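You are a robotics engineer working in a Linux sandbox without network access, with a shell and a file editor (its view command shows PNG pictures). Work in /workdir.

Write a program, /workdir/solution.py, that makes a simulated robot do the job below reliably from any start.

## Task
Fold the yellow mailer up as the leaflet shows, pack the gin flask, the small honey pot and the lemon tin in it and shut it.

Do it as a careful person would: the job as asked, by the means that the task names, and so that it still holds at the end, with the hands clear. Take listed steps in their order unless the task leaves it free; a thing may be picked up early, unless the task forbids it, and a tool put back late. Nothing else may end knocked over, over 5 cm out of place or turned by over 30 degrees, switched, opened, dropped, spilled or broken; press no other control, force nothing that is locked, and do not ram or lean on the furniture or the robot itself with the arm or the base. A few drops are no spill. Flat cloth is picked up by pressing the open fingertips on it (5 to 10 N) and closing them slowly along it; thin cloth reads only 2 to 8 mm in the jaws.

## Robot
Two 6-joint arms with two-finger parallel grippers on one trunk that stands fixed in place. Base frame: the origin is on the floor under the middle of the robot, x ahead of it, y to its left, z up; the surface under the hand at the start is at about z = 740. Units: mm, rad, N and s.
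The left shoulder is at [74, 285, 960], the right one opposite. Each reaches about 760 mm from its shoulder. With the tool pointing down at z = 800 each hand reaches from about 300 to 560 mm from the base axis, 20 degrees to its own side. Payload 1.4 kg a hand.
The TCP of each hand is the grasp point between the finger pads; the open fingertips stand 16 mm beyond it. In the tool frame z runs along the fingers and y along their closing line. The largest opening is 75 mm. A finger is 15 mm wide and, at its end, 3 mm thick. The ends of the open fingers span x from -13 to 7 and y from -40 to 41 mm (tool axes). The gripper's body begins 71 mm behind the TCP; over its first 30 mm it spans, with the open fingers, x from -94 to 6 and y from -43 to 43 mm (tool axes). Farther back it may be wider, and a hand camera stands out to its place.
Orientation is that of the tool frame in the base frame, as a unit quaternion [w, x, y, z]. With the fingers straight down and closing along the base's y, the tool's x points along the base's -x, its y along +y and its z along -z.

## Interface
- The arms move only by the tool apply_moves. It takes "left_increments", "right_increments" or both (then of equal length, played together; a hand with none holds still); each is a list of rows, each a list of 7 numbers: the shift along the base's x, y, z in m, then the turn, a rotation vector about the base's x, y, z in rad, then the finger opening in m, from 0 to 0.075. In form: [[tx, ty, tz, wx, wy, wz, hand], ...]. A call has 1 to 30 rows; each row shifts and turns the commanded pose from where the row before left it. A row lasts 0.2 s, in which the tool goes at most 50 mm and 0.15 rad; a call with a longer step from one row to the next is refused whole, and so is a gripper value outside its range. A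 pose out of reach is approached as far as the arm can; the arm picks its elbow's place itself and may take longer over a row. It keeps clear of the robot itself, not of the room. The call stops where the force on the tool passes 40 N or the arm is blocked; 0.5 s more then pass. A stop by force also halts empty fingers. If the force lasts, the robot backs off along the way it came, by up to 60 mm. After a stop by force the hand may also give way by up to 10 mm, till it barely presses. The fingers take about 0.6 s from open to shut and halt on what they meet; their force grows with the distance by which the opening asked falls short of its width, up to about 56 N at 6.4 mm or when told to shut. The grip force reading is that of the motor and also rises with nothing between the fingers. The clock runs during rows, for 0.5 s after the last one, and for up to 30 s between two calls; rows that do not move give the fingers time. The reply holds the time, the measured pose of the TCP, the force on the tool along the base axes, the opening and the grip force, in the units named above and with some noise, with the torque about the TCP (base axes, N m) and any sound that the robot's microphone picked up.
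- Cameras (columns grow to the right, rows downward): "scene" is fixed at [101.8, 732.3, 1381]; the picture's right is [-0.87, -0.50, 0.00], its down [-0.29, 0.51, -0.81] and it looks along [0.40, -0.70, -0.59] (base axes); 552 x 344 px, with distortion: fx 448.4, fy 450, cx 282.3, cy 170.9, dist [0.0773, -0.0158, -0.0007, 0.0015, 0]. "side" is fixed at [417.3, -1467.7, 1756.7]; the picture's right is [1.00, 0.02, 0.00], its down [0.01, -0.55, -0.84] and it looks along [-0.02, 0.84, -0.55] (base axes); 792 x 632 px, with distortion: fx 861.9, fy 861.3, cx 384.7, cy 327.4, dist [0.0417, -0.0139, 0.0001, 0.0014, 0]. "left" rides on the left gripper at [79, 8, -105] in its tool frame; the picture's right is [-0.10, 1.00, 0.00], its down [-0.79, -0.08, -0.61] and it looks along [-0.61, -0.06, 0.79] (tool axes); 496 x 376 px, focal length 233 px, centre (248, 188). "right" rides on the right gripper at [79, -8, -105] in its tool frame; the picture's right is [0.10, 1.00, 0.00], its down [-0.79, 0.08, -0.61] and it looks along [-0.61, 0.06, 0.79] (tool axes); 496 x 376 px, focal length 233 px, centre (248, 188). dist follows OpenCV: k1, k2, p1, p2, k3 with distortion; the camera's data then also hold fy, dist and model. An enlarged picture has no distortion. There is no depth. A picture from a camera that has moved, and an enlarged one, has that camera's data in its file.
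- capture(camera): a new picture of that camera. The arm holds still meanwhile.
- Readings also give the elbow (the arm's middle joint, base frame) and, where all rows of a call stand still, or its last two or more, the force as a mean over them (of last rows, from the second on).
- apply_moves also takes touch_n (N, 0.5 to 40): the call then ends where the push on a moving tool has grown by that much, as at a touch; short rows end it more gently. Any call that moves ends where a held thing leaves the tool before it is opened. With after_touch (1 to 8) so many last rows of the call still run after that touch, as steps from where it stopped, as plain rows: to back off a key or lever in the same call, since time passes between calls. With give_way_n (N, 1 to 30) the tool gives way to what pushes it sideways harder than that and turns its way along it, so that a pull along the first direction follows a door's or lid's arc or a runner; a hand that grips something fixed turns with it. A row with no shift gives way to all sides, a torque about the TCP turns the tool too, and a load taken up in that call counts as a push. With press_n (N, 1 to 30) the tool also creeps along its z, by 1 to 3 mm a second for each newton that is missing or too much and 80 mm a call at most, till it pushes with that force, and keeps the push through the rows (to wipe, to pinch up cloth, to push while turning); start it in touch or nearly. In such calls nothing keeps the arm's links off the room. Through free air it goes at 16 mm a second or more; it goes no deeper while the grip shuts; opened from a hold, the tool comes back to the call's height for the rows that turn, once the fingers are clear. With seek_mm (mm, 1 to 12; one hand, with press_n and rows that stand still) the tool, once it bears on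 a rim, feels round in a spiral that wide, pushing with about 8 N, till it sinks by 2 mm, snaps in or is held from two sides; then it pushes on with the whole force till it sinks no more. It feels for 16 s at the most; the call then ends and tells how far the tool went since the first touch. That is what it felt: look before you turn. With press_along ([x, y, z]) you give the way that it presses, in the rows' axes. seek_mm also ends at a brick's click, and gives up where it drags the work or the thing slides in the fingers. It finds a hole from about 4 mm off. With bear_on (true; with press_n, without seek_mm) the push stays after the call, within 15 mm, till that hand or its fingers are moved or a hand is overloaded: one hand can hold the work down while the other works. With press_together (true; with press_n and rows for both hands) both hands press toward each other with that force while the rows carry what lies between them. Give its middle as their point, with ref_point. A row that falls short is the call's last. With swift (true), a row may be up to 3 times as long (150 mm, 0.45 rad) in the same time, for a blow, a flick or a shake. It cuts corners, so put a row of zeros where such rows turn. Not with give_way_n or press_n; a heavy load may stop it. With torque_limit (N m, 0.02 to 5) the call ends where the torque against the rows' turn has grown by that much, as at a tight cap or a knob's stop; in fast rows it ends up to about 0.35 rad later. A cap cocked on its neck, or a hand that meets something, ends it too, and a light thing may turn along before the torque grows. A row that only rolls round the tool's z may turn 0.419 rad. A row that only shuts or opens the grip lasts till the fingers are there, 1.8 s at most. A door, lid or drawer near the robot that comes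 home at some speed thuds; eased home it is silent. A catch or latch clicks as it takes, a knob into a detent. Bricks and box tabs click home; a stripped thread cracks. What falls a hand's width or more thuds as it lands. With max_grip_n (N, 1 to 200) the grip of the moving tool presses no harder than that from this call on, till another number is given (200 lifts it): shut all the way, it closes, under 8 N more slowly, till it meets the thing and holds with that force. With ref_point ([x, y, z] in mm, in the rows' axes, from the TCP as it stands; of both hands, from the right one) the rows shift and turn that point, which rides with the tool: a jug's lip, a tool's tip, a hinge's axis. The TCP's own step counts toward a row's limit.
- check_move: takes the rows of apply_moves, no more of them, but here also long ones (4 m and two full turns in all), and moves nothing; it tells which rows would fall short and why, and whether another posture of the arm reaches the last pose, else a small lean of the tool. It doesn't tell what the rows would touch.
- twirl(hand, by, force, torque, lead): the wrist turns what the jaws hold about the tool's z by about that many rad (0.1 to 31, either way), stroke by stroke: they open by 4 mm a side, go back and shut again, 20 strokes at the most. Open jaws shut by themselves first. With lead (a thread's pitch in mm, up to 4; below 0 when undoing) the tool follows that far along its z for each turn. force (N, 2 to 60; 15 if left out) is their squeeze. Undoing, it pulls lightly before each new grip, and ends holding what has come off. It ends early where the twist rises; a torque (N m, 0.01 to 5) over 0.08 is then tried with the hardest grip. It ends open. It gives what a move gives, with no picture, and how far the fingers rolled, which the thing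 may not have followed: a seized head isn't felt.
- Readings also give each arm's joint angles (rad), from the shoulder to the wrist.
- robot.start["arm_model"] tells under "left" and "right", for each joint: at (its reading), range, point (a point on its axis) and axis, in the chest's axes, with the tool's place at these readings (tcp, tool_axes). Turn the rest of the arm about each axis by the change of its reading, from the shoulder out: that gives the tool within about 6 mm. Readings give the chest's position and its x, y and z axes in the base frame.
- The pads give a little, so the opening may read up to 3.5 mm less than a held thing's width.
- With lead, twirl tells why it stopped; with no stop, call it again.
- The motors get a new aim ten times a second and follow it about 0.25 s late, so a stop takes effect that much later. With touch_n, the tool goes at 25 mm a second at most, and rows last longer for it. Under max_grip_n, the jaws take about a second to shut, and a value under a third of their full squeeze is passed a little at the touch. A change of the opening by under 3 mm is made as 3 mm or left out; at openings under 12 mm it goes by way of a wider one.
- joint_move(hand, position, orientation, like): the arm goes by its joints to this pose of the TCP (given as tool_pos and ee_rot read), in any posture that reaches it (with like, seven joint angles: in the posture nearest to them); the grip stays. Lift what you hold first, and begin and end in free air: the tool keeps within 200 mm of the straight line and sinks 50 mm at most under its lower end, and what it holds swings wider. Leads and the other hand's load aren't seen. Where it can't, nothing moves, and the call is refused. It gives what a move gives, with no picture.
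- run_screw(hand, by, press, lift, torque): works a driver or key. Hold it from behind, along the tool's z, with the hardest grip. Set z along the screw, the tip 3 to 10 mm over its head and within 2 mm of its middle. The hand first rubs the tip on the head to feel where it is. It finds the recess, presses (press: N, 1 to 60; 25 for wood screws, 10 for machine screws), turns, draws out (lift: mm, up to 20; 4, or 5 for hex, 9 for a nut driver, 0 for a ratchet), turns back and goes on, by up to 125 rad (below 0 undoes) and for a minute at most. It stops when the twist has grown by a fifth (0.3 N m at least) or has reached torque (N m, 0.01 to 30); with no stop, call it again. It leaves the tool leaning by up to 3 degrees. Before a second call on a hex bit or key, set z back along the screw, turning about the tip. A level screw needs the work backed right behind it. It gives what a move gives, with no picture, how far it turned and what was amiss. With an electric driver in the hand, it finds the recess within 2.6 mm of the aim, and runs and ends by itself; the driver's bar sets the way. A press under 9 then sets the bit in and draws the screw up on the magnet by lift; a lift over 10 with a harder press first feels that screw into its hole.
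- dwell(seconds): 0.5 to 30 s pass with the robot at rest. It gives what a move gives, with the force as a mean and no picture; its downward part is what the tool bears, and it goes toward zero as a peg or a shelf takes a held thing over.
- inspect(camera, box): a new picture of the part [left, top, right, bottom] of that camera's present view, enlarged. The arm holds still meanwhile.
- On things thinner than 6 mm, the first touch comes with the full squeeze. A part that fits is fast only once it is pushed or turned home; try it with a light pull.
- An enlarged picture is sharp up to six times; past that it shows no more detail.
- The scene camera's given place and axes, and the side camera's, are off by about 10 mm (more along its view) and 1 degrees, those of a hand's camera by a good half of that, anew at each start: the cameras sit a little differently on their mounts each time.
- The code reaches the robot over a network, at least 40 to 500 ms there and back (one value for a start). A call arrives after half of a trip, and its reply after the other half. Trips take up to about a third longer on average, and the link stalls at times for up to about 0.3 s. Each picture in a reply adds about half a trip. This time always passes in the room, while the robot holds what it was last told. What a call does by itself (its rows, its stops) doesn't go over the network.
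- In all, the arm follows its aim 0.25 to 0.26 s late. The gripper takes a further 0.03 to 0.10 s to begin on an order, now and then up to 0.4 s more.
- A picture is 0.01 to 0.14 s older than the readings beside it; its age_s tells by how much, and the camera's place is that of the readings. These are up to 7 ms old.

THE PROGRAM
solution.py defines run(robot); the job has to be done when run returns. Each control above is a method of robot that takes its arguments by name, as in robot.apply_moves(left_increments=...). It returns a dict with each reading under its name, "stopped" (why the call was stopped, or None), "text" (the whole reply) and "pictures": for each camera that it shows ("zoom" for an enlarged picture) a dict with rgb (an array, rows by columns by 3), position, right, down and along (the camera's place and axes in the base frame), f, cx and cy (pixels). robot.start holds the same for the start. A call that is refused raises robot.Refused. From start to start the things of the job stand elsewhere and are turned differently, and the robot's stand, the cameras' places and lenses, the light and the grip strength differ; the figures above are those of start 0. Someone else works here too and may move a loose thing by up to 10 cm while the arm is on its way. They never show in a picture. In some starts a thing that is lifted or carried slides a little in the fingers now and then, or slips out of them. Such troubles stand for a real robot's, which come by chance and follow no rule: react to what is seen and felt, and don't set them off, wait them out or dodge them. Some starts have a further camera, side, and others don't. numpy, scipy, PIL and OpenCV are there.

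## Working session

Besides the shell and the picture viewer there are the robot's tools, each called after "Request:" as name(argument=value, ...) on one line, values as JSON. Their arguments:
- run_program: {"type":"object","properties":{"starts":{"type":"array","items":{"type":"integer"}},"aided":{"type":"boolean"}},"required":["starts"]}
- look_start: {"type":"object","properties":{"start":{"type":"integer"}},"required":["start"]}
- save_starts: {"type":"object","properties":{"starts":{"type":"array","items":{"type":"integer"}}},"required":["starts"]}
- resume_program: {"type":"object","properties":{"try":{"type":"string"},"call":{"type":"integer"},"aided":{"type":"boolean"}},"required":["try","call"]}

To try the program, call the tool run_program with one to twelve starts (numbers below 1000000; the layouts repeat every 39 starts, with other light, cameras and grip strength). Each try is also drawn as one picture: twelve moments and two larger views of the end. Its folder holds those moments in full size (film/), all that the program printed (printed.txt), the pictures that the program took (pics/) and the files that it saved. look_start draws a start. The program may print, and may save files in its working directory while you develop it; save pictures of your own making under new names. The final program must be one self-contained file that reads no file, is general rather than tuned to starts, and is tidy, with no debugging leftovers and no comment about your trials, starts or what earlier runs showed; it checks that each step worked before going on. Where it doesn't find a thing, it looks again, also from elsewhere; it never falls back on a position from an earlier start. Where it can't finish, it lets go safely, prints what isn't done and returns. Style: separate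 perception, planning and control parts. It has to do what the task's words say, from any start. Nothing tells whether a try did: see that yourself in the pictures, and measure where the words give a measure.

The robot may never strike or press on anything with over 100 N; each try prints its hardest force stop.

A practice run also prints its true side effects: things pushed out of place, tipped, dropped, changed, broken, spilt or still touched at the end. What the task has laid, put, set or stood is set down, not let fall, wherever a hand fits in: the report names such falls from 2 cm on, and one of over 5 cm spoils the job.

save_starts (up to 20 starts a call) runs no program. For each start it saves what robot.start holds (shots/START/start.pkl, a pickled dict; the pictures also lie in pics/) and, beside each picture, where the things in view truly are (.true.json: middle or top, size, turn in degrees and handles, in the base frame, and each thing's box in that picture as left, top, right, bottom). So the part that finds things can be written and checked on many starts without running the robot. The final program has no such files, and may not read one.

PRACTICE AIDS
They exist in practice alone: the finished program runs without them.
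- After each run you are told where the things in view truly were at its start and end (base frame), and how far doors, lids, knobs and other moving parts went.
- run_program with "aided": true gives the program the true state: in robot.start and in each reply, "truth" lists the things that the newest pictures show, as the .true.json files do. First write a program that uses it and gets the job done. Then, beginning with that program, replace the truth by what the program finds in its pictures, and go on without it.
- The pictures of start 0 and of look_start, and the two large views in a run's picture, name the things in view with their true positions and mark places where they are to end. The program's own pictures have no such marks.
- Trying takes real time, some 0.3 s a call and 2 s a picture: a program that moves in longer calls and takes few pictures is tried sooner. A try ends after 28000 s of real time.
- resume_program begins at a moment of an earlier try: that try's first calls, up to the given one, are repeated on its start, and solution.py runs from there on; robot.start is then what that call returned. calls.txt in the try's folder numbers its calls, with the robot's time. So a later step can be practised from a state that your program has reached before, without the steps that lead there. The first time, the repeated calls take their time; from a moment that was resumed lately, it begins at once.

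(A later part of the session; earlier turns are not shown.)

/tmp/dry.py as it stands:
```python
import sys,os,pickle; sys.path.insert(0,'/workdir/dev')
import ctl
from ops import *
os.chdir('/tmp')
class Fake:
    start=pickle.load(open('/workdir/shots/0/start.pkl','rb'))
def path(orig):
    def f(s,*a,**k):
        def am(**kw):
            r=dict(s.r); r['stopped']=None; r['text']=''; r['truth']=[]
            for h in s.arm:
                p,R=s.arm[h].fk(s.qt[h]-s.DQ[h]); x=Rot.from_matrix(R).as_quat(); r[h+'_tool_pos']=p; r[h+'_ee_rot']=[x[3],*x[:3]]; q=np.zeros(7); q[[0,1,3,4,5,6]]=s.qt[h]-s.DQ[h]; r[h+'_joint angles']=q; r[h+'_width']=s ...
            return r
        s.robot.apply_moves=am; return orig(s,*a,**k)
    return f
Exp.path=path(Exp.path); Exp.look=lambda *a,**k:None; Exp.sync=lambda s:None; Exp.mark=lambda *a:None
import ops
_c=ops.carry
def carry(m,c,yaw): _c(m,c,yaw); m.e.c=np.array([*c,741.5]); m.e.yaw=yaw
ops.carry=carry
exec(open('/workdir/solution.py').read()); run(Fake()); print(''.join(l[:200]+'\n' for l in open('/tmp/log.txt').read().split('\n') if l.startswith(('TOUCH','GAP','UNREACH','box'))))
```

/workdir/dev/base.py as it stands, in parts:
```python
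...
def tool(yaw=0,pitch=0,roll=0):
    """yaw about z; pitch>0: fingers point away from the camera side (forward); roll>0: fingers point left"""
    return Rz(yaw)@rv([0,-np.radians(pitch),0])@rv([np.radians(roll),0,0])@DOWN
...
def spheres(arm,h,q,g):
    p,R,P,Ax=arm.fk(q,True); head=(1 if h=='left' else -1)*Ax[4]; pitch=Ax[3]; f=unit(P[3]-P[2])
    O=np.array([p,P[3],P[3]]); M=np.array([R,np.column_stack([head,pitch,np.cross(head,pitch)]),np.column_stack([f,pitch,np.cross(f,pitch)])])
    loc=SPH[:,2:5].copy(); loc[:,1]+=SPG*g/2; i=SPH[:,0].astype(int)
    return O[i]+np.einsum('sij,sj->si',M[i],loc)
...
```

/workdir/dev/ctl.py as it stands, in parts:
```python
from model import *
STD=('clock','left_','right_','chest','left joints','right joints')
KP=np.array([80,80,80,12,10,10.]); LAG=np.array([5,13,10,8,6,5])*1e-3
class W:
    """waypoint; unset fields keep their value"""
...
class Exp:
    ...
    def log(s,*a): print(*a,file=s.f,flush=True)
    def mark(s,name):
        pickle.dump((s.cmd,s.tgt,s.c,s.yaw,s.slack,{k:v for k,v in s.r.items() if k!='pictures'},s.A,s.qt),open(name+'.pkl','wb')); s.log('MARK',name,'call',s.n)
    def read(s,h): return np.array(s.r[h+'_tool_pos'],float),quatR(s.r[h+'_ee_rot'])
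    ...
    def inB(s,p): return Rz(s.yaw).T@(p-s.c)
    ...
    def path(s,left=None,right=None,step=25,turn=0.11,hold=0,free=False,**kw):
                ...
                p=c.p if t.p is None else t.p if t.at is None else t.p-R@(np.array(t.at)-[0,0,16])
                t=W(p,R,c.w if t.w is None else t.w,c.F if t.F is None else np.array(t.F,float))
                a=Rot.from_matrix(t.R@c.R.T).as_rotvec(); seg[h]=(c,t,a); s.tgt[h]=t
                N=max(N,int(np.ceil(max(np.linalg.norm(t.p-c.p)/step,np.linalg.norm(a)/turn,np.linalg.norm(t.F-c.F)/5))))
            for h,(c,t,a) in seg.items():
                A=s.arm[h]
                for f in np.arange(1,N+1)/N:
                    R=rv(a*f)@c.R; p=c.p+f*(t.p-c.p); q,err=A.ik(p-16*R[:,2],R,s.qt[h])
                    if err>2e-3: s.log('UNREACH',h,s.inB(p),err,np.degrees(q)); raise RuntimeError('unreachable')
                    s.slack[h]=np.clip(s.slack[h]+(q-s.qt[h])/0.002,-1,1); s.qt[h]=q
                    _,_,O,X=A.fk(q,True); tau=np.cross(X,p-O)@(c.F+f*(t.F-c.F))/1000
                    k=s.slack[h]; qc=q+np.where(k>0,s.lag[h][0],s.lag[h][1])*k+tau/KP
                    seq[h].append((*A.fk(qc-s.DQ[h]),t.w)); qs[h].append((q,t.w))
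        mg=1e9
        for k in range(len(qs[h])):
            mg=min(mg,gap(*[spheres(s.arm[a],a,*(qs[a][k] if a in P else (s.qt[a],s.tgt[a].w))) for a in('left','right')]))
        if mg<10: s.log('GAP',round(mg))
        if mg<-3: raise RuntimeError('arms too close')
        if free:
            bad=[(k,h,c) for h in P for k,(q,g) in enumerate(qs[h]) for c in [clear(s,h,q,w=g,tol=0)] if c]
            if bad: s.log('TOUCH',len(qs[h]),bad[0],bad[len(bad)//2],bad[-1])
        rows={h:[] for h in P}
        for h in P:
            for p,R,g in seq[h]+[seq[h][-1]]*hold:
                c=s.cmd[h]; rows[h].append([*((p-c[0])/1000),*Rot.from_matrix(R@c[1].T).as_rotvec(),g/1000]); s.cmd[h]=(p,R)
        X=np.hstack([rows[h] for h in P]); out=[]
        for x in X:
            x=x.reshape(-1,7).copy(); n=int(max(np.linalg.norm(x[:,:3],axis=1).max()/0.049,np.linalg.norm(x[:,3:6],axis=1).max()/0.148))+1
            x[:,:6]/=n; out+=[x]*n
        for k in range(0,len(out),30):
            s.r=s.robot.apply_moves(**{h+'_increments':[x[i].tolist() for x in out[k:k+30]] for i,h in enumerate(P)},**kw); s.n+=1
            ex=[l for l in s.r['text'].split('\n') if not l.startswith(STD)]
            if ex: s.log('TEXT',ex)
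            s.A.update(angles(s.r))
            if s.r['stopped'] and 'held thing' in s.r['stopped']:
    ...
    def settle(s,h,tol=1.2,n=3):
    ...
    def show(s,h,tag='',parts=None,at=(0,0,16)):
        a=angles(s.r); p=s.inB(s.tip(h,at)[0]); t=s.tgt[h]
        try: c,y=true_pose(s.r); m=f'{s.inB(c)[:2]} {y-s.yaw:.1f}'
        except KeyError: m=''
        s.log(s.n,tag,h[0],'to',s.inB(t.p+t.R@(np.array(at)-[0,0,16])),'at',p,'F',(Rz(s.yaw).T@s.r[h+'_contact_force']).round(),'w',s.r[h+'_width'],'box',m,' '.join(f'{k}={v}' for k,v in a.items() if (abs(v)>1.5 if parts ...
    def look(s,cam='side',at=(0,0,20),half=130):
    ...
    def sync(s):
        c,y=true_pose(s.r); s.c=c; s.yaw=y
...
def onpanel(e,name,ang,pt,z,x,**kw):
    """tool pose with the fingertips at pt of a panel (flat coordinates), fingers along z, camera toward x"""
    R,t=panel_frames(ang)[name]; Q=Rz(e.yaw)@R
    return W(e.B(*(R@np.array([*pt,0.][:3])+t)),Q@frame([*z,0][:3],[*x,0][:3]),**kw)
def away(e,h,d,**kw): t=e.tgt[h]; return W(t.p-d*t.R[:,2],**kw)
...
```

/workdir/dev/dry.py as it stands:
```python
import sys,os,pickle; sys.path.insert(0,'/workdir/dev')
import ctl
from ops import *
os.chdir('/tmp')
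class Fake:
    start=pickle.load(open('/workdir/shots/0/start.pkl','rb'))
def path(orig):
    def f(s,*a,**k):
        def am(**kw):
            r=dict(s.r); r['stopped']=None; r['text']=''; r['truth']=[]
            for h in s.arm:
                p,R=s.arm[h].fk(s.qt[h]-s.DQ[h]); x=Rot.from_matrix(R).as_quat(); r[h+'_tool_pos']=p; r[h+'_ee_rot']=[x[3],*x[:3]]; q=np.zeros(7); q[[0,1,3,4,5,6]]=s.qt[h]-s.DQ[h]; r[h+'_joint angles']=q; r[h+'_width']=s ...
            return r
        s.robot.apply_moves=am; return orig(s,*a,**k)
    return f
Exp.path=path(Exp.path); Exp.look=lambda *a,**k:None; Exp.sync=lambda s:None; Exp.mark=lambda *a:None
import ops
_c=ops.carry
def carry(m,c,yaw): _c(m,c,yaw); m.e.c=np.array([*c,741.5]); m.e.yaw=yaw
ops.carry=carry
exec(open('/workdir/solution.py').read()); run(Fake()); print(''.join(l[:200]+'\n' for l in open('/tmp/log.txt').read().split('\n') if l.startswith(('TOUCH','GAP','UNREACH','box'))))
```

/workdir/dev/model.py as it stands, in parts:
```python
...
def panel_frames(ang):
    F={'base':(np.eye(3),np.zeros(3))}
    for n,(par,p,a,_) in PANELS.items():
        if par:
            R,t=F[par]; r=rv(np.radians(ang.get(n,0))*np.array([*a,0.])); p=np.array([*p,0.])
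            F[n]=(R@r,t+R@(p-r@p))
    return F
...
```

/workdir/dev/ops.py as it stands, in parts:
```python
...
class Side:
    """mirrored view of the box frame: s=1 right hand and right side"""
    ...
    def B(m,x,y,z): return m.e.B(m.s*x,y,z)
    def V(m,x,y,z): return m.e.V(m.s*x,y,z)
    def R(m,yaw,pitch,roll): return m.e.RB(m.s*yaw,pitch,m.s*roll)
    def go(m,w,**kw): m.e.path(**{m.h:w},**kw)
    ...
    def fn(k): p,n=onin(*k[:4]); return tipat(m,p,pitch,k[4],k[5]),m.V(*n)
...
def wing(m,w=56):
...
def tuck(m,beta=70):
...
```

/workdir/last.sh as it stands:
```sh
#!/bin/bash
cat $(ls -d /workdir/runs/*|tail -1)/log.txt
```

```bash
cd /workdir; ./last.sh
```

```text
  settle [3.6, 4.0, 3.8] 3.2
4 at r to [116.8  63.4 120. ] at [116.7  65.6 122.6] F [-0. -1.  1.] w 55.7 box [0. 0.] -0.0 wingR=0.0 lid=-0.6 back=89.4
6 45 r to [108.9  30.  120. ] at [106.1  30.  121.9] F [2. 4. 0.] w 55.9 box [ 0. -9.] -5.7 wingR=3.3 lid=2.8 back=90.6
7 90 r to [ 84.  18. 120.] at [ 80.7  22.7 126.8] F [ 1.  7. -1.] w 55.9 box [ -2. -15.] -9.0 wingR=1.7 lid=3.1 back=91.0
8 135 r to [ 58.   27.1 120. ] at [ 57.   35.9 130.3] F [3. 1. 3.] w 55.9 box [ -3. -17.] -9.8 wingR=1.7 lid=3.4 back=91.0
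9 180 r to [ 46.  52. 120.] at [ 49.6  60.5 127.7] F [-1. -1.  1.] w 55.7 box [ -3. -16.] -9.7 lid=1.1 wingR=1.5 back=91.0 [r tuck/f-1:-23,35=-3]
10 off r to [111.2 -20.5 120. ] at [110.7 -14.3 124.5] F [-3.  5. -2.] w 55.9 box [  2.1 -28. ] -19.8 wingR=3.2 lid=3.4 back=91.0
  settle [4.4, 1.3, 1.6] 3.1
16 at l to [-116.8   63.4  120. ] at [-116.6   61.   117.9] F [ 2. -4.  1.] w 55.7 box [0. 0.] -0.2 wingL=-1.3 lid=1.4 back=91.0
18 45 l to [-108.9   30.   120. ] at [-106.7   25.8  120. ] F [-4.  5. -1.] w 55.9 box [  0.6 -10.4] 7.1 wingL=3.6 lid=2.9 back=91.0
19 90 l to [-84.  18. 120.] at [-80.6  18.  122.8] F [-3.  4. -1.] w 55.9 box [  4.3 -17.6] 10.2 wingL=1.8 lid=3.1 back=91.1
20 135 l to [-58.   27.1 120. ] at [-57.9  31.2 126.9] F [-2.  2. -0.] w 55.7 box [  5.  -19.5] 11.1 wingL=1.6 lid=3.0 back=91.1
21 180 l to [-46.  52. 120.] at [-49.8  59.8 124.6] F [-2. -3.  1.] w 55.7 box [  5.  -19.5] 11.1 lid=1.5 wingL=1.5 back=91.1 [l tuck/f1:-30,42=-3]
22 off l to [-111.2  -20.5  120. ] at [-111.   -19.9  123.3] F [ 1.  5. -3.] w 55.7 box [ -0.3 -31. ] 20.3 wingL=2.9 lid=3.2 back=91.1
MARK wings call 24
  settle [2.7, 1.3, 3.0] 1.0
29 at r to [ 15.   50.9 194. ] at [ 15.3  50.7 193. ] F [ 1. -1. -3.] w 49.7 box [0. 0.] -0.2 tuck=-0.0 lid=1.3 back=91.1
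30 pinch r to [ 15.   39.2 191.4] at [ 14.   38.7 191.7] F [-2.  3.  2.] w 2.1 box [ 0.2 11. ] -0.2 tuck=13.3 lid=8.3 back=90.7
31 45 r to [ 15.   38.5 185.8] at [ 14.1  35.1 187.1] F [-4.  3.  2.] w 2.1 box [ 0.2 13. ] 0.2 tuck=33.4 lid=6.6 back=90.7
32 70 r to [ 15.   40.9 176.4] at [ 13.8  38.1 178.6] F [-1.  0.  4.] w 2.1 box [-1.7 17. ] 0.9 tuck=57.6 lid=3.8 back=90.1
33 92 r to [ 15.   41.2 165.5] at [ 14.1  39.2 168.4] F [-1.  0.  5.] w 2.1 box [-2.7 20. ] 0.9 tuck=79.7 lid=2.6 back=89.9
37 off r to [ 30.4 -15.1 187.9] at [ 30.3 -15.3 187.8] F [-4.  2. -3.] w 50.4 box [-2.7 20. ] 0.2 tuck=39.1 lid=1.4 back=91.2
39 end r to [312.5 -29.1 188.5] at [311.8 -32.3 187.2] F [-2. -5. -4.] w 50.4 box [0. 0.] 0.0 topL=83.7 topR=91.6 outL=89.6 inL=95.6 beL=89.5 outR=89.5 inR=87.7 tuck=39.1
MARK tuck call 39
```

View /workdir/v/a.png

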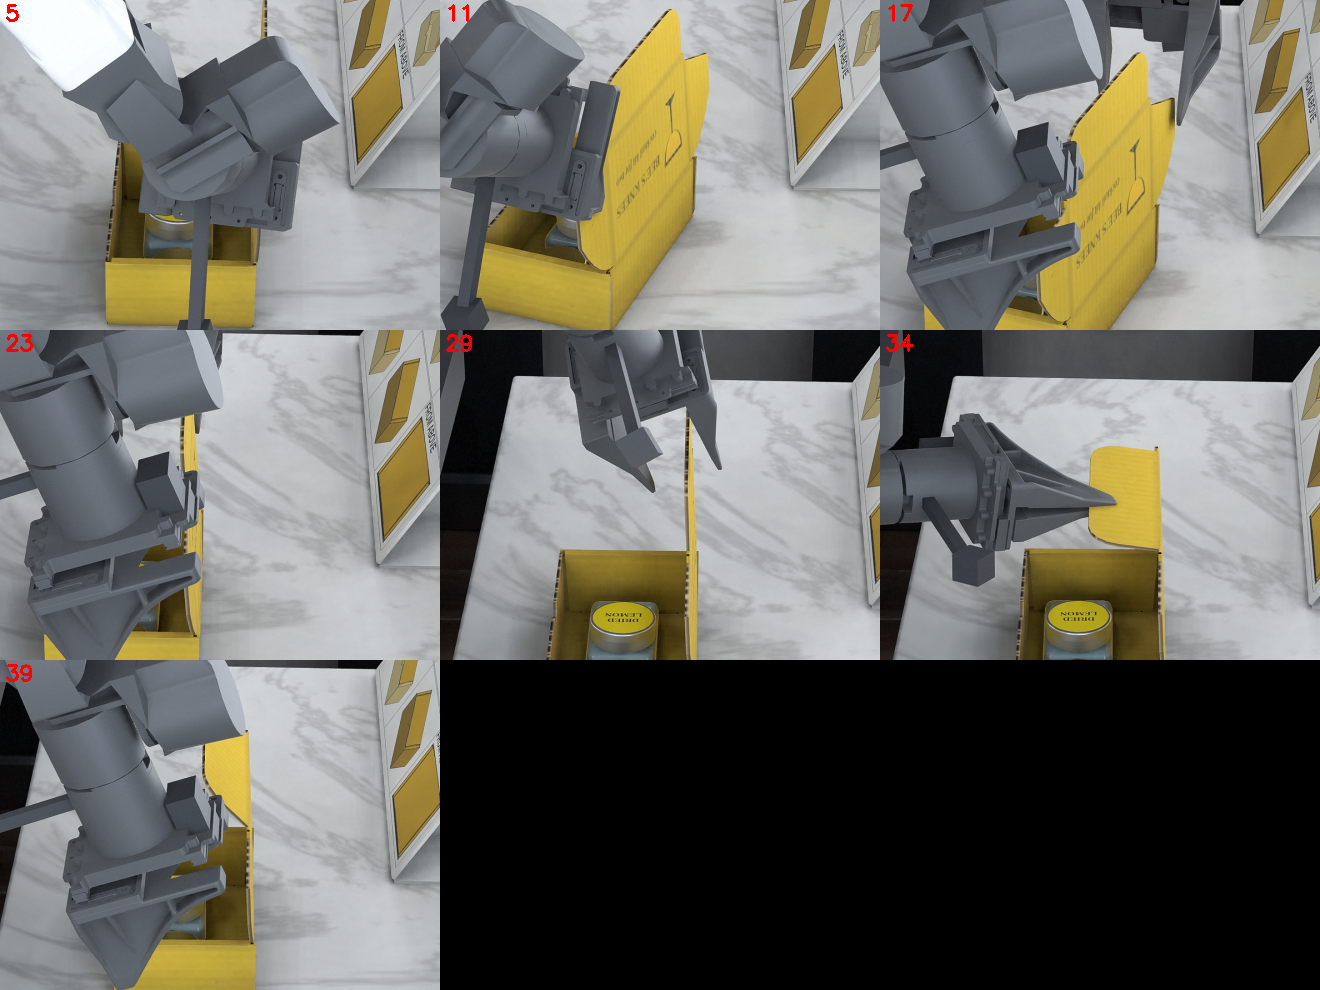

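```bash
cd /workdir
cat >> dev/ops.py <<'E'
def holdfront(m,pitch=45,y=-30):
    e=m.e; e.sync(); R=m.R(0,pitch,0); P=m.B(90,y,42)
    m.go([W(P-110*R[:,2]+m.V(20,0,0),R,30),W(P-35*R[:,2])],free=True); e.settle(m.h); m.go(W(P),step=12); m.go(W(w=0),hold=3,max_grip_n=200); m.go(W(F=(0,0,-5))); e.show(m.h,'held',[])
def letgo(m):
    m.go(W(w=30,F=(0,0,0)),hold=2); m.go([away(m.e,m.h,70),W(np.array([330,-m.s*300,930.]),tool(0,20,0))],free=True)
E
cat > solution.py <<'E'
import sys; sys.path.insert(0,'/workdir/dev')
from ops import *
@guard
def run(robot):
    e=Exp(robot,'080_start0/packed'); R=Side(e,1); L=Side(e,-1)
    holdfront(L); wing(R); letgo(L); e.A.setdefault('wingR',95); holdfront(R); wing(L); letgo(R); e.mark('wings'); tuck(R); e.look('side',(0,20,100),140); e.show('right','end'); e.mark('tuck')
E
python dev/dry.py
```

```text
(no output)
```

Request:
resume_program(try="080_start0", call=298, aided=true)

```text
start 0: the program ran to its end; ended at 576 s after 2 calls; force stops 0; side effects: none; picture: runs/082_start0/film.png
truly, at the start (base frame, mm): yellow mailer middle [398.0, -63.0, 741.0], turned -98.0 degrees; gin flask middle [425.0, 259.0, 751.0], turned 180.0 degrees; yellow mailer inside top [402.0, -63.0, 743.0], turned -98.0 degrees; small honey pot middle [303.0, -439.0, 756.0], turned 156.0 degrees; lemon tin middle [421.0, -387.0, 749.0], turned 136.0 degrees; yellow mailer left front ear middle [334.0, 62.0, 741.0], turned to -0.0 degrees (shut 90.0, open 0.0); yellow mailer front wall middle [317.0, -50.0, 741.0], turned to 0.0 degrees (shut 90.0, open 0.0); yellow mailer left outer wall middle [416.0, 59.0, 741.0], turned to -0.0 degrees (shut 90.0, open 0.0); yellow mailer left wall top middle [421.0, 91.0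, 741.0], turned to 0.0 degrees (shut 90.0, open 0.0); yellow mailer right inner wall middle [371.0, -247.0, 741.0], turned to 0.0 degrees (shut 90.0, open 0.0); yellow mailer right wall top middle [376.0, -216.0, 741.0], turned to 0.0 degrees (shut 90.0, open 0.0); yellow mailer right front ear middle [301.0, -163.0, 741.0], turned to -0.0 degrees (shut 90.0, open 0.0); yellow mailer right outer wall middle [381.0, -184.0, 741.0], turned to -0.0 degrees (shut 90.0, open 0.0); yellow mailer left inner wall middle [426.0, 122.0, 741.0], turned to 0.0 degrees (shut 90.0, open 0.0); yellow mailer left back ear middle [496.0, 38.0, 741.0], turned to 0.0 degrees (shut 90.0, open 0.0); yellow mailer right back ear middle [463.0, -187.0, 741.0], turned to 0.0 degrees (shut 90.0, open 0.0)
truly, at the end (base frame, mm): yellow mailer middle [391.0, 0.0, 741.0], turned -90.0 degrees; gin flask middle [386.0, 19.0, 754.0], turned -180.0 degrees; yellow mailer inside top [395.0, 0.0, 743.0], turned -90.0 degrees; small honey pot middle [388.0, -55.0, 759.0], turned -159.0 degrees; lemon tin middle [386.0, 13.0, 775.0], turned -180.0 degrees; yellow mailer left front ear middle [361.0, 90.0, 769.0], turned to 89.5 degrees (shut 90.0, open 0.0); yellow mailer left wall top middle [391.0, 90.0, 800.0], turned to 83.7 degrees (shut 90.0, open 0.0); yellow mailer left inner wall middle [391.0, 86.0, 772.0], turned to 95.6 degrees (shut 90.0, open 0.0); yellow mailer left outer wall middle [391.0, 93.0, 771.0], turned to 89.5 degrees (shut 90.0, open 0.0); yellow mailer front wall middle [337.0, 0.0, 770.0], turned to 89.3 degrees (shut 90.0, open 0.0); yellow mailer left back ear middle [422.0, 90.0, 769.0], turned to 89.5 degrees (shut 90.0, open 0.0); yellow mailer left lid wing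 middle [448.0, 103.0, 853.0], turned to -1.3 degrees (shut 90.0, open 0.0); yellow mailer lid middle [447.0, 0.0, 852.0], turned to -0.6 degrees (shut 90.0, open 0.0); yellow mailer back wall middle [445.0, 0.0, 771.0], turned to 89.4 degrees (shut 90.0, open 0.0); yellow mailer tuck flap middle [448.0, 0.0, 930.0], turned to -0.0 degrees (shut 90.0, open 0.0); yellow mailer right wall top middle [390.0, -90.0, 799.0], turned to 91.7 degrees (shut 90.0, open 0.0)
truly, parts that move: yellow mailer left front ear turns from 90 (shut) to 0 (open) degrees: -0 at the start, -0 to 89.5 on the way, 89.5 at the end; yellow mailer front wall turns from 90 (shut) to 0 (open) degrees: 0 at the start, 0 to 89.3 on the way, 89.3 at the end; yellow mailer left outer wall turns from 90 (shut) to 0 (open) degrees: -0 at the start, -0 to 89.5 on the way, 89.5 at the end; yellow mailer left wall top turns from 90 (shut) to 0 (open) degrees: 0 at the start, 0 to 83.7 on the way, 83.7 at the end; yellow mailer right inner wall turns from 90 (shut) to 0 (open) degrees: 0 at the start, 0 to 87.6 on the way, 87.6 at the end; yellow mailer right wall top turns from 90 (shut) to 0 (open) degrees: 0 at the start, 0 to 91.7 on the way, 91.7 at the end; yellow mailer right front ear turns from 90 (shut) to 0 (open) degrees: -0 at the start, -0 to -0 on the way, -0 at the end; yellow mailer right outer wall turns from 90 (shut) to 0 (open) degrees: -0 at the start, -0 to 89.5 on the way, 89.5 at the end
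ERR stopped
```

```bash
cd /workdir; ./last.sh
```

```text
TEXT ["left hand out of reach, approached as far as the arm can: row 12 (row 12: the arm would meet the robot's body; short by 20.0 mm and 0.0 rad)"]
1 STOP l to [-90.  -54.7  66.7] at [-101.6  -84.    90.2] F [-3. -4.  2.] w 29.7 box [0. 0.] 0.2 feL=89.5 topL=83.7 inL=95.6 outL=89.5 front=89.3 beL=89.5 back=89.4 topR=91.7
```

View /workdir/v/a.png

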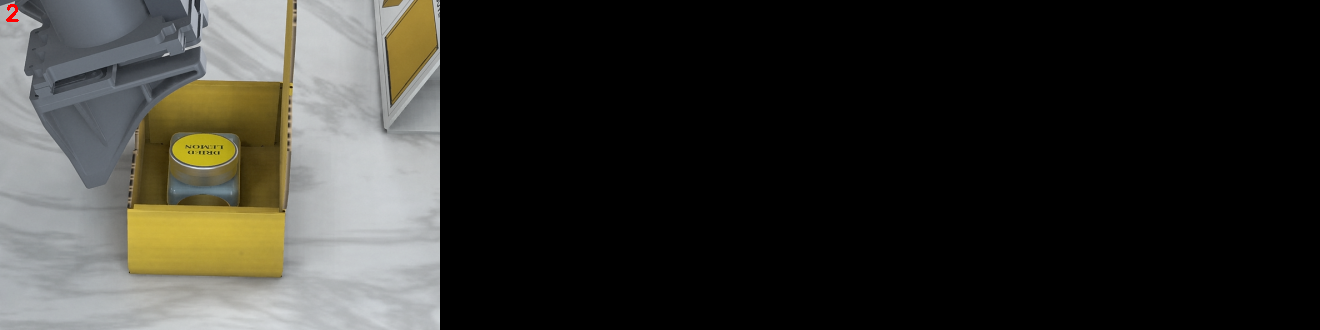

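```bash
cd /workdir; python - <<'E'
s=open('dev/ctl.py').read()
s=s.replace("        if free:\n","""        for h in P:
            g=min(np.min(np.linalg.norm(np.maximum(0,S[:,[0,2]]-[150,838]),axis=1)-SPH[:,5]) for q,w in qs[h] for S in [spheres(s.arm[h],h,q,w)])
            if g<18: s.log('GAP body',h,round(g))
        if free:
""")
open('dev/ctl.py','w').write(s)
s=open('dev/ops.py').read()
s=s.replace("m.go([W(P-110*R[:,2]+m.V(20,0,0),R,30),W(P-35*R[:,2])],free=True)","m.go([W(P+m.V(20,-5,110),R,30),W(P+m.V(0,-5,28))],free=True)")
s=s.replace("m.go([away(m.e,m.h,70),W(np.array([330,-m.s*300,930.])","m.go([W(m.e.tgt[m.h].p+m.V(0,-10,45)),W(m.e.tgt[m.h].p+m.V(70,-10,90)),W(np.array([330,-m.s*300,930.])")
open('dev/ops.py','w').write(s)
E
python dev/dry.py
```

```text
(no output)
```

Request:
resume_program(try="080_start0", call=298, aided=true)

```text
start 0: the program ran to its end; ended at 666 s after 55 calls; force stops 0; side effects: none; picture: runs/083_start0/film.png
truly, at the start (base frame, mm): yellow mailer middle [398.0, -63.0, 741.0], turned -98.0 degrees; gin flask middle [425.0, 259.0, 751.0], turned 180.0 degrees; yellow mailer inside top [402.0, -63.0, 743.0], turned -98.0 degrees; small honey pot middle [303.0, -439.0, 756.0], turned 156.0 degrees; lemon tin middle [421.0, -387.0, 749.0], turned 136.0 degrees; yellow mailer left front ear middle [334.0, 62.0, 741.0], turned to -0.0 degrees (shut 90.0, open 0.0); yellow mailer front wall middle [317.0, -50.0, 741.0], turned to 0.0 degrees (shut 90.0, open 0.0); yellow mailer left outer wall middle [416.0, 59.0, 741.0], turned to -0.0 degrees (shut 90.0, open 0.0); yellow mailer left wall top middle [421.0, 91.0, 741.0], turned to 0.0 degrees (shut 90.0, open 0.0); yellow mailer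 right inner wall middle [371.0, -247.0, 741.0], turned to 0.0 degrees (shut 90.0, open 0.0); yellow mailer right wall top middle [376.0, -216.0, 741.0], turned to 0.0 degrees (shut 90.0, open 0.0); yellow mailer right front ear middle [301.0, -163.0, 741.0], turned to -0.0 degrees (shut 90.0, open 0.0); yellow mailer right outer wall middle [381.0, -184.0, 741.0], turned to -0.0 degrees (shut 90.0, open 0.0); yellow mailer left inner wall middle [426.0, 122.0, 741.0], turned to 0.0 degrees (shut 90.0, open 0.0); yellow mailer left back ear middle [496.0, 38.0, 741.0], turned to 0.0 degrees (shut 90.0, open 0.0); yellow mailer right back ear middle [463.0, -187.0, 741.0], turned to 0.0 degrees (shut 90.0, open 0.0)
truly, at the end (base frame, mm): yellow mailer middle [440.0, 4.0, 741.0], turned -89.0 degrees; gin flask middle [424.0, 22.0, 754.0], turned -177.0 degrees; yellow mailer inside top [444.0, 4.0, 743.0], turned -89.0 degrees; small honey pot middle [432.0, -52.0, 759.0], turned -155.0 degrees; lemon tin middle [424.0, 18.0, 775.0], turned -177.0 degrees; yellow mailer left lid wing middle [481.0, 107.0, 851.0], turned to 0.4 degrees (shut 90.0, open 0.0); yellow mailer right lid wing middle [484.0, -99.0, 852.0], turned to 0.0 degrees (shut 90.0, open 0.0); yellow mailer right wall top middle [441.0, -87.0, 799.0], turned to 91.1 degrees (shut 90.0, open 0.0); yellow mailer left wall top middle [438.0, 94.0, 800.0], turned to 83.9 degrees (shut 90.0, open 0.0); yellow mailer left front ear middle [408.0, 93.0, 769.0], turned to 89.5 degrees (shut 90.0, open 0.0); yellow mailer right outer wall middle [441.0, -90.0, 771.0], turned to 89.5 degrees (shut 90.0, open 0.0); yellow mailer left outer wall middle [438.0, 97.0, 771.0], turned to 89.5 degrees (shut 90.0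, open 0.0); yellow mailer right inner wall middle [441.0, -83.0, 771.0], turned to 88.2 degrees (shut 90.0, open 0.0); yellow mailer left inner wall middle [439.0, 90.0, 772.0], turned to 95.4 degrees (shut 90.0, open 0.0); yellow mailer left back ear middle [468.0, 94.0, 769.0], turned to 89.5 degrees (shut 90.0, open 0.0); box leaflet middle [622.0, 323.0, 873.0], turned -90.0 degrees
truly, parts that move: yellow mailer left front ear turns from 90 (shut) to 0 (open) degrees: -0 at the start, -0 to 89.5 on the way, 89.5 at the end; yellow mailer front wall turns from 90 (shut) to 0 (open) degrees: 0 at the start, 0 to 89.5 on the way, 89.5 at the end; yellow mailer left outer wall turns from 90 (shut) to 0 (open) degrees: -0 at the start, -0 to 89.9 on the way, 89.5 at the end; yellow mailer left wall top turns from 90 (shut) to 0 (open) degrees: 0 at the start, 0 to 84.5 on the way, 83.9 at the end; yellow mailer right inner wall turns from 90 (shut) to 0 (open) degrees: 0 at the start, 0 to 88.7 on the way, 88.2 at the end; yellow mailer right wall top turns from 90 (shut) to 0 (open) degrees: 0 at the start, 0 to 92.2 on the way, 91.1 at the end; yellow mailer right front ear turns from 90 (shut) to 0 (open) degrees: -0 at the start, -0 to -0 on the way, -0 at the end; yellow mailer right outer wall turns from 90 (shut) to 0 (open) degrees: -0 at the start, -0 to 89.6 on the way, 89.5 at the end
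```

```bash
cd /workdir; ./last.sh
```

```text
  settle [4.3, 1.2, 0.3] 0.3
6 held l to [-90. -30.  42.] at [-91.3 -30.8  41.5] F [ 0. -2.  8.] w 8.7 box [4. 0.] 0.2  [l front/f-1:3,28=-1 feL/f-1:3,21=2 outL/f1:3,21=1 topL/f-1:3,28=0 inL/f-1:3,21=-2]
  settle [3.0, 2.8, 1.1] 1.1
9 at r to [116.8  63.4 120. ] at [117.8  63.5 119.5] F [-1. -1. -2.] w 55.7 box [4. 0.] 0.3 wingR=0.6 [l front/f-1:3,28=-1 feL/f-1:3,21=1 outL/f1:3,21=1 topL/f-1:3,28=0 inL/f-1:3,21=-2]
11 45 r to [108.9  30.  120. ] at [112.6  37.6 121.7] F [ 3.  6. -1.] w 55.9 box [4. 0.] 0.2 wingR=12.0 [l front/f-1:3,28=-1 feL/f-1:3,21=1 outL/f1:3,21=1 topL/f-1:3,28=0 inL/f-1:3,21=-2]
12 90 r to [ 84.  18. 120.] at [ 87.3  35.5 130.1] F [ 1.  7. -1.] w 55.9 box [ 4. -1.] -0.1 wingR=8.1 lid=12.7 [l front/f-1:3,28=-1 feL/f-1:3,21=1 outL/f1:3,21=1 topL/f-1:3,28=0 inL/f-1:3,21=-2]
13 135 r to [ 58.   27.1 120. ] at [ 61.2  48.5 138.2] F [ 3. -1.  1.] w 55.9 box [ 4. -1.] -0.6 wingR=3.7 lid=12.2 [l front/f-1:3,28=-1 feL/f-1:3,21=1 outL/f1:3,21=1 topL/f-1:3,28=-0 inL/f-1:3,21=-2] [r tuck/f-1:-16,28=3]
14 180 r to [ 46.  52. 120.] at [ 51.4  72.3 138.7] F [ 4. -5.  2.] w 55.9 box [ 4. -1.] -0.1 lid=5.1 wingR=1.3 [l front/f-1:3,28=-1 feL/f-1:3,21=1 outL/f1:3,21=1 topL/f-1:3,28=-0 inL/f-1:3,21=-2] [r tuck/f-1:-30,56=-0]
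15 off r to [111.2 -20.5 120. ] at [111.4 -16.8 124.2] F [-2.  2. -0.] w 55.7 box [ 5. -2.] -0.9 wingR=0.0 [l front/f-1:3,28=-1 feL/f-1:3,21=1 outL/f1:3,14=1 topL/f-1:3,28=-0 inL/f-1:3,21=-2]
  settle [1.9, 3.1, 2.1] 2.5
26 held r to [ 90. -30.  42.] at [ 88.2 -29.1  43.1] F [-1. -1.  6.] w 8.7 box [-4.  -1.1] 0.2  [r front/f1:3,28=1 feR/f-1:3,14=1 outR/f-1:3,14=-2 topR/f-1:3,21=-1 inR/f1:3,21=1]
  settle [2.1, 2.5, 1.5] 2.6
30 at l to [-116.8   63.4  120. ] at [-117.    61.   118.7] F [ 1. -4. -0.] w 55.9 box [-4.  -1.1] 0.3 wingL=-1.2 lid=7.9 [r front/f1:3,28=1 feR/f-1:3,14=1 outR/f-1:3,14=-2 topR/f-1:3,21=-1 inR/f1:3,21=1]
32 45 l to [-108.9   30.   120. ] at [-109.1   32.4  121.1] F [-2.  8. -2.] w 55.9 box [-4.  -1.1] 0.3 wingL=4.7 lid=15.3 [r front/f1:3,28=1 feR/f-1:3,14=1 outR/f-1:3,14=-2 topR/f-1:3,21=-1 inR/f1:3,21=1]
33 90 l to [-84.  18. 120.] at [-83.7  27.  127.9] F [-2.  6. -1.] w 55.9 box [-5.  -1.1] 1.0 wingL=2.8 lid=19.0 [r front/f1:3,28=1 feR/f-1:3,14=1 outR/f-1:3,14=-2 topR/f-1:3,21=-1 inR/f1:3,21=1]
34 135 l to [-58.   27.1 120. ] at [-58.2  38.6 134. ] F [-2.  0.  4.] w 55.9 box [-5.  -1.1] 1.0 wingL=1.6 lid=17.0 [r front/f1:3,28=1 feR/f-1:3,14=1 outR/f-1:3,14=-2 topR/f-1:3,21=-0 inR/f1:3,21=1]
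35 180 l to [-46.  52. 120.] at [-50.5  62.7 129.5] F [-3. -5.  1.] w 55.9 box [-5.  -1.1] 0.8 lid=11.8 wingL=1.4 back=91.2 [l tuck/f-1:-63,42=3] [r front/f1:3,28=1 feR/f-1:3,14=1 outR/f-1:3,14=-2 topR/f-1:3,21=-0 inR/f1:3,21=1]
36 off l to [-111.2  -20.5  120. ] at [-111.2  -18.9  119.6] F [ 3.  3. -1.] w 55.9 box [-5.  -2.1] 1.3 wingL=0.4 back=91.3 [r front/f1:3,28=1 feR/f-1:3,14=1 outR/f-1:3,14=-2 topR/f-1:3,21=-1 inR/f1:3,21=1]
MARK wings call 40
  settle [5.9, 1.8, 4.8] 2.9
45 at r to [ 15.   34.6 192.6] at [ 15.8  34.5 195.4] F [-3.  3.  0.] w 49.9 box [-0. -1.] 0.1 tuck=-0.0 lid=8.2 back=91.0
46 pinch r to [ 15.   23.3 188.7] at [ 16.4  20.4 187.4] F [-2.  4.  0.] w 2.1 box [ 1.1 18. ] -0.4 tuck=8.7 lid=19.3 back=90.6
47 45 r to [ 15.   38.5 185.8] at [ 16.1  30.7 182.3] F [-5.  2.  0.] w 2.1 box [-1.9 35. ] 0.6 tuck=17.3 lid=21.7 back=90.5
48 70 r to [ 15.   40.9 176.4] at [ 14.4  36.5 171.4] F [ 4. -2.  4.] w 2.1 box [-3.8 52. ] 0.9 tuck=36.9 lid=22.8 back=90.6
49 92 r to [ 15.   41.2 165.5] at [ 16.2  39.  162.9] F [ 0. -1.  4.] w 2.1 box [-3.8 53. ] 0.9 tuck=61.0 lid=19.3 back=90.6
53 off r to [ 30.4 -15.1 187.9] at [ 30.7 -14.5 190.2] F [-3.  4. -3.] w 50.4 box [-3.8 53. ] 0.6 tuck=28.8 lid=10.4 back=91.0
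55 end r to [ 302.1 -115.1  188.5] at [ 301.4 -112.7  188.3] F [-0. -2. -0.] w 50.4 box [0. 0.] 0.0 topR=91.1 topL=83.9 feL=89.5 outR=89.5 outL=89.5 inR=88.2 inL=95.4 beL=89.5
MARK tuck call 55
```

View /workdir/v/a.png

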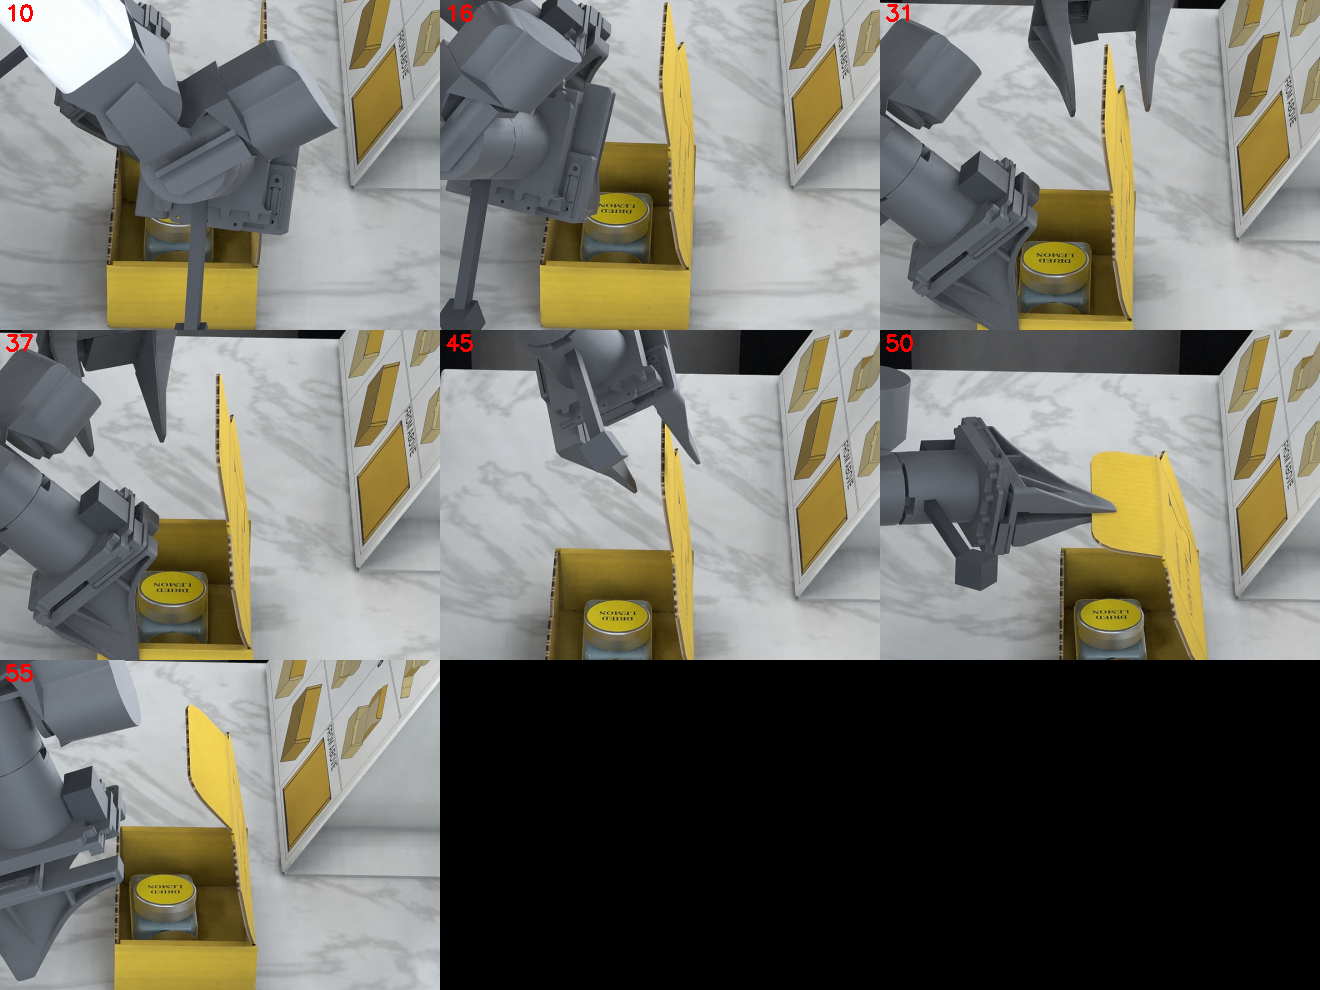

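```bash
cd /workdir
cat >> dev/ops.py <<'E'
def onwing(m,a,lid,d=0,p=62,**kw):
    p=np.radians(p); s=m.s
    return onpanel(m.e,'wing'+m.k,{'back':90,'lid':lid,'wing'+m.k:a},(s*(100+d*np.sin(p)),176+d*np.cos(p)),(-s*np.sin(p),-np.cos(p)),(s*np.cos(p),-np.sin(p)),**kw)
def pinchwing(m):
    e=m.e; l=e.A.get('lid',0); w=onwing(m,0,l,55,w=40); w.R=onwing(m,12,l).R; u=onwing(m,0,l,w=40); u.R=w.R
    m.go([W(m.B(210,0,180),m.R(60,45,0),40),w],free=True); e.settle(m.h); m.go(u,free=True); m.go(W(w=0),hold=3,max_grip_n=200); e.show(m.h,'pinch',['wing'+m.k,'lid'])
def tuck2(m,beta=70):
    e=m.e; P=['tuck','lid','back']; b=np.radians(beta); l=e.A.get('lid',0); o=Side(e,-m.s)
    def K(ph,lid,d=0,**kw): return onpanel(e,'tuck',dict(back=90,lid=lid,tuck=ph),(m.s*(25+d*np.cos(b)),248+d*np.sin(b)),(-m.s*np.cos(b),-np.sin(b)),(m.s*np.sin(b),-np.cos(b)),**kw)
    w=K(0,l,w=50); w.R=K(22,l).R; u=W(w.p+[0,0,35]+m.V(0,-8,0),w.R,50)
    m.go([W(m.B(100,-20,240),w.R,50),u,w],free=True); e.settle(m.h); e.show(m.h,'at',P)
    m.go(K(22,l,w=0),hold=3); e.show(m.h,'pinch',P)
    for ph,lid in((45,-3),(70,-10),(100,-18)): e.path(**{m.h:K(ph,lid),o.h:onwing(o,12,lid)},step=8); e.show(m.h,ph,P)
    e.look('side',(0,20,150),130)
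    e.path(**{m.h:K(60,0),o.h:onwing(o,12,0)},step=8); m.go(W(w=50),hold=2); m.go(away(e,m.h,45)); e.show(m.h,'off',P)
    m.go([W(m.B(150,-40,200))],free=True)
def both(e,fn,**kw): e.path(right=fn(Side(e,1)),left=fn(Side(e,-1)),**kw)
def twistwings(e):
    P=['wingR','wingL','lid','tuck']
    for seg in((25,40,55),(70,85,98)): both(e,lambda m:[onwing(m,a,0) for a in seg],step=8); e.show('right',seg[-1],P)
    e.look('side',(0,20,120),130)
    both(e,lambda m:[onwing(m,a,0) for a in(85,70,55)],step=10); both(e,lambda m:W(w=30),hold=2); both(e,lambda m:away(e,m.h,55)); e.show('right','off',P); e.sync()
def drag(e,pitch=45):
    P=['wingR','wingL','lid','tuck']
    def K(m,a,lid,f,off=1.5,ft=0):
        Q,t=panel_frames({'back':90,'lid':lid,'wingR':a})['wingR']
        return W(m.B(*(Q@[82+32,112+76,-off]+t)),m.R(70,pitch,0),0,m.V(*(Q[:,2]*f+ft*np.array([0,-np.cos(np.radians(lid)),-np.sin(np.radians(lid))]))),(0,0,16))
    both(e,lambda m:[W(m.B(150,-10,140),m.R(40,50,0),0),K(m,45,0,0,18)],free=True); e.settle('right'); e.settle('left'); e.look('side',(0,20,120),130)
    for seg in([(50,0,1),(65,2,2),(80,5,3),(98,10,3)],[(98,20,3,1.5,1),(98,30,3,1.5,1.5)],[(98,40,3,1.5,1.5),(98,50,3,1.5,1.5)],[(98,60,3,1.5,1.5)]):
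        both(e,lambda m:[K(m,*k) for k in seg],step=6); e.show('right',seg[-1],P); e.show('left',seg[-1],P)
    e.look('side',(0,20,80),130); e.mark('dragged')
    both(e,lambda m:[K(m,90,60,0,30)],step=8); e.show('right','off',P); both(e,lambda m:W(np.array([330,-m.s*300,930.]),tool(0,20,0)),free=True); e.show('right','off',P); e.look('side',(0,20,80),130); e.sync()
E
cat > solution.py <<'E'
import sys; sys.path.insert(0,'/workdir/dev')
from ops import *
@guard
def run(robot):
    e=Exp(robot,'080_start0/packed'); R=Side(e,1); L=Side(e,-1)
    pinchwing(L); tuck2(R); e.A.setdefault('tuck',45); e.mark('tuck'); pinchwing(R); twistwings(e); e.A.setdefault('wingR',45); e.A.setdefault('wingL',45); e.mark('wings'); drag(e); e.mark('down')
E
python dev/dry.py
```

```text
ERR arms too close
GAP -19
```

```bash
cd /workdir; python - <<'E'
s=open('dev/ctl.py').read()
s=s.replace("if mg<10: s.log('GAP',round(mg))","if mg<10: s.log('GAP',round(mg),[(f.name,f.lineno) for f in traceback.extract_stack()[-5:-1]])").replace("from model import *","from model import *\nimport traceback")
s=s.replace("s.log('UNREACH',h,s.inB(p),err,np.degrees(q))","s.log('UNREACH',h,s.inB(p),err,np.degrees(q),[(f.name,f.lineno) for f in traceback.extract_stack()[-4:-1]])")
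open('dev/ctl.py','w').write(s)
s=open('dev/dry.py').read()
s=s.replace("Exp.path=path(Exp.path)","if os.environ.get('NOGAP'): ctl.gap=(lambda g:lambda a,b:max(g(a,b),-2.9))(ctl.gap)\nExp.path=path(Exp.path)")
open('dev/dry.py','w').write(s)
E
NOGAP=1 python dev/dry.py; grep -n "def tuck2" dev/ops.py
```

```text
GAP -3 [('run', 6), ('twistwings', 156), ('both', 153), ('f', 14)]

143:def tuck2(m,beta=70):
```

```bash
cd /workdir; sed -i 's/(70,85,98)/(66,78,88)/; s/for a in(85,70,55)/for a in(75,65,55)/' dev/ops.py; python dev/dry.py
```

```text
(no output)
```

Request:
resume_program(try="080_start0", call=298, aided=true)

```text
start 0: the program ran to its end; ended at 635 s after 40 calls; force stops 0; side effects: none; picture: runs/084_start0/film.png
truly, at the start (base frame, mm): yellow mailer middle [398.0, -63.0, 741.0], turned -98.0 degrees; gin flask middle [425.0, 259.0, 751.0], turned 180.0 degrees; yellow mailer inside top [402.0, -63.0, 743.0], turned -98.0 degrees; small honey pot middle [303.0, -439.0, 756.0], turned 156.0 degrees; lemon tin middle [421.0, -387.0, 749.0], turned 136.0 degrees; yellow mailer left front ear middle [334.0, 62.0, 741.0], turned to -0.0 degrees (shut 90.0, open 0.0); yellow mailer front wall middle [317.0, -50.0, 741.0], turned to 0.0 degrees (shut 90.0, open 0.0); yellow mailer left outer wall middle [416.0, 59.0, 741.0], turned to -0.0 degrees (shut 90.0, open 0.0); yellow mailer left wall top middle [421.0, 91.0, 741.0], turned to 0.0 degrees (shut 90.0, open 0.0); yellow mailer right inner wall middle [371.0, -247.0, 741.0], turned to 0.0 degrees (shut 90.0, open 0.0); yellow mailer right wall top middle [376.0, -216.0, 741.0], turned to 0.0 degrees (shut 90.0, open 0.0); yellow mailer right front ear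 middle [301.0, -163.0, 741.0], turned to -0.0 degrees (shut 90.0, open 0.0); yellow mailer right outer wall middle [381.0, -184.0, 741.0], turned to -0.0 degrees (shut 90.0, open 0.0); yellow mailer left inner wall middle [426.0, 122.0, 741.0], turned to 0.0 degrees (shut 90.0, open 0.0); yellow mailer left back ear middle [496.0, 38.0, 741.0], turned to 0.0 degrees (shut 90.0, open 0.0); yellow mailer right back ear middle [463.0, -187.0, 741.0], turned to 0.0 degrees (shut 90.0, open 0.0)
truly, at the end (base frame, mm): yellow mailer middle [392.0, 2.0, 741.0], turned -90.0 degrees; gin flask middle [384.0, 22.0, 754.0], turned 180.0 degrees; yellow mailer inside top [396.0, 2.0, 743.0], turned -90.0 degrees; small honey pot middle [385.0, -52.0, 759.0], turned -161.0 degrees; lemon tin middle [384.0, 16.0, 775.0], turned -179.0 degrees; yellow mailer left lid wing middle [427.0, 97.0, 852.0], turned to 55.3 degrees (shut 90.0, open 0.0); yellow mailer right lid wing middle [428.0, -91.0, 852.0], turned to 56.9 degrees (shut 90.0, open 0.0); yellow mailer right wall top middle [393.0, -88.0, 799.0], turned to 91.6 degrees (shut 90.0, open 0.0); yellow mailer left wall top middle [392.0, 93.0, 800.0], turned to 83.7 degrees (shut 90.0, open 0.0); yellow mailer right outer wall middle [393.0, -91.0, 771.0], turned to 89.5 degrees (shut 90.0, open 0.0); yellow mailer left outer wall middle [392.0, 96.0, 771.0], turned to 89.5 degrees (shut 90.0, open 0.0); yellow mailer right inner wall middle [393.0, -84.0, 771.0], turned to 87.7 degrees (shut 90.0, open 0.0); yellow mailer left inner wall middle [392.0, 89.0, 772.0], turned to 95.6 degrees (shut 90.0, open 0.0); yellow mailer left back ear middle [422.0, 93.0, 769.0], turned to 89.5 degrees (shut 90.0, open 0.0); yellow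 mailer tuck flap middle [426.0, 3.0, 921.0], turned to 48.1 degrees (shut 90.0, open 0.0); box leaflet middle [622.0, 323.0, 873.0], turned -90.0 degrees
truly, parts that move: yellow mailer left front ear turns from 90 (shut) to 0 (open) degrees: -0 at the start, -0 to 89.5 on the way, 89.5 at the end; yellow mailer front wall turns from 90 (shut) to 0 (open) degrees: 0 at the start, 0 to 89.5 on the way, 89.5 at the end; yellow mailer left outer wall turns from 90 (shut) to 0 (open) degrees: -0 at the start, -0 to 89.5 on the way, 89.5 at the end; yellow mailer left wall top turns from 90 (shut) to 0 (open) degrees: 0 at the start, 0 to 83.7 on the way, 83.7 at the end; yellow mailer right inner wall turns from 90 (shut) to 0 (open) degrees: 0 at the start, 0 to 87.7 on the way, 87.7 at the end; yellow mailer right wall top turns from 90 (shut) to 0 (open) degrees: 0 at the start, 0 to 91.7 on the way, 91.6 at the end; yellow mailer right front ear turns from 90 (shut) to 0 (open) degrees: -0 at the start, -0 to -0 on the way, -0 at the end; yellow mailer right outer wall turns from 90 (shut) to 0 (open) degrees: -0 at the start, -0 to 89.5 on the way, 89.5 at the end
```

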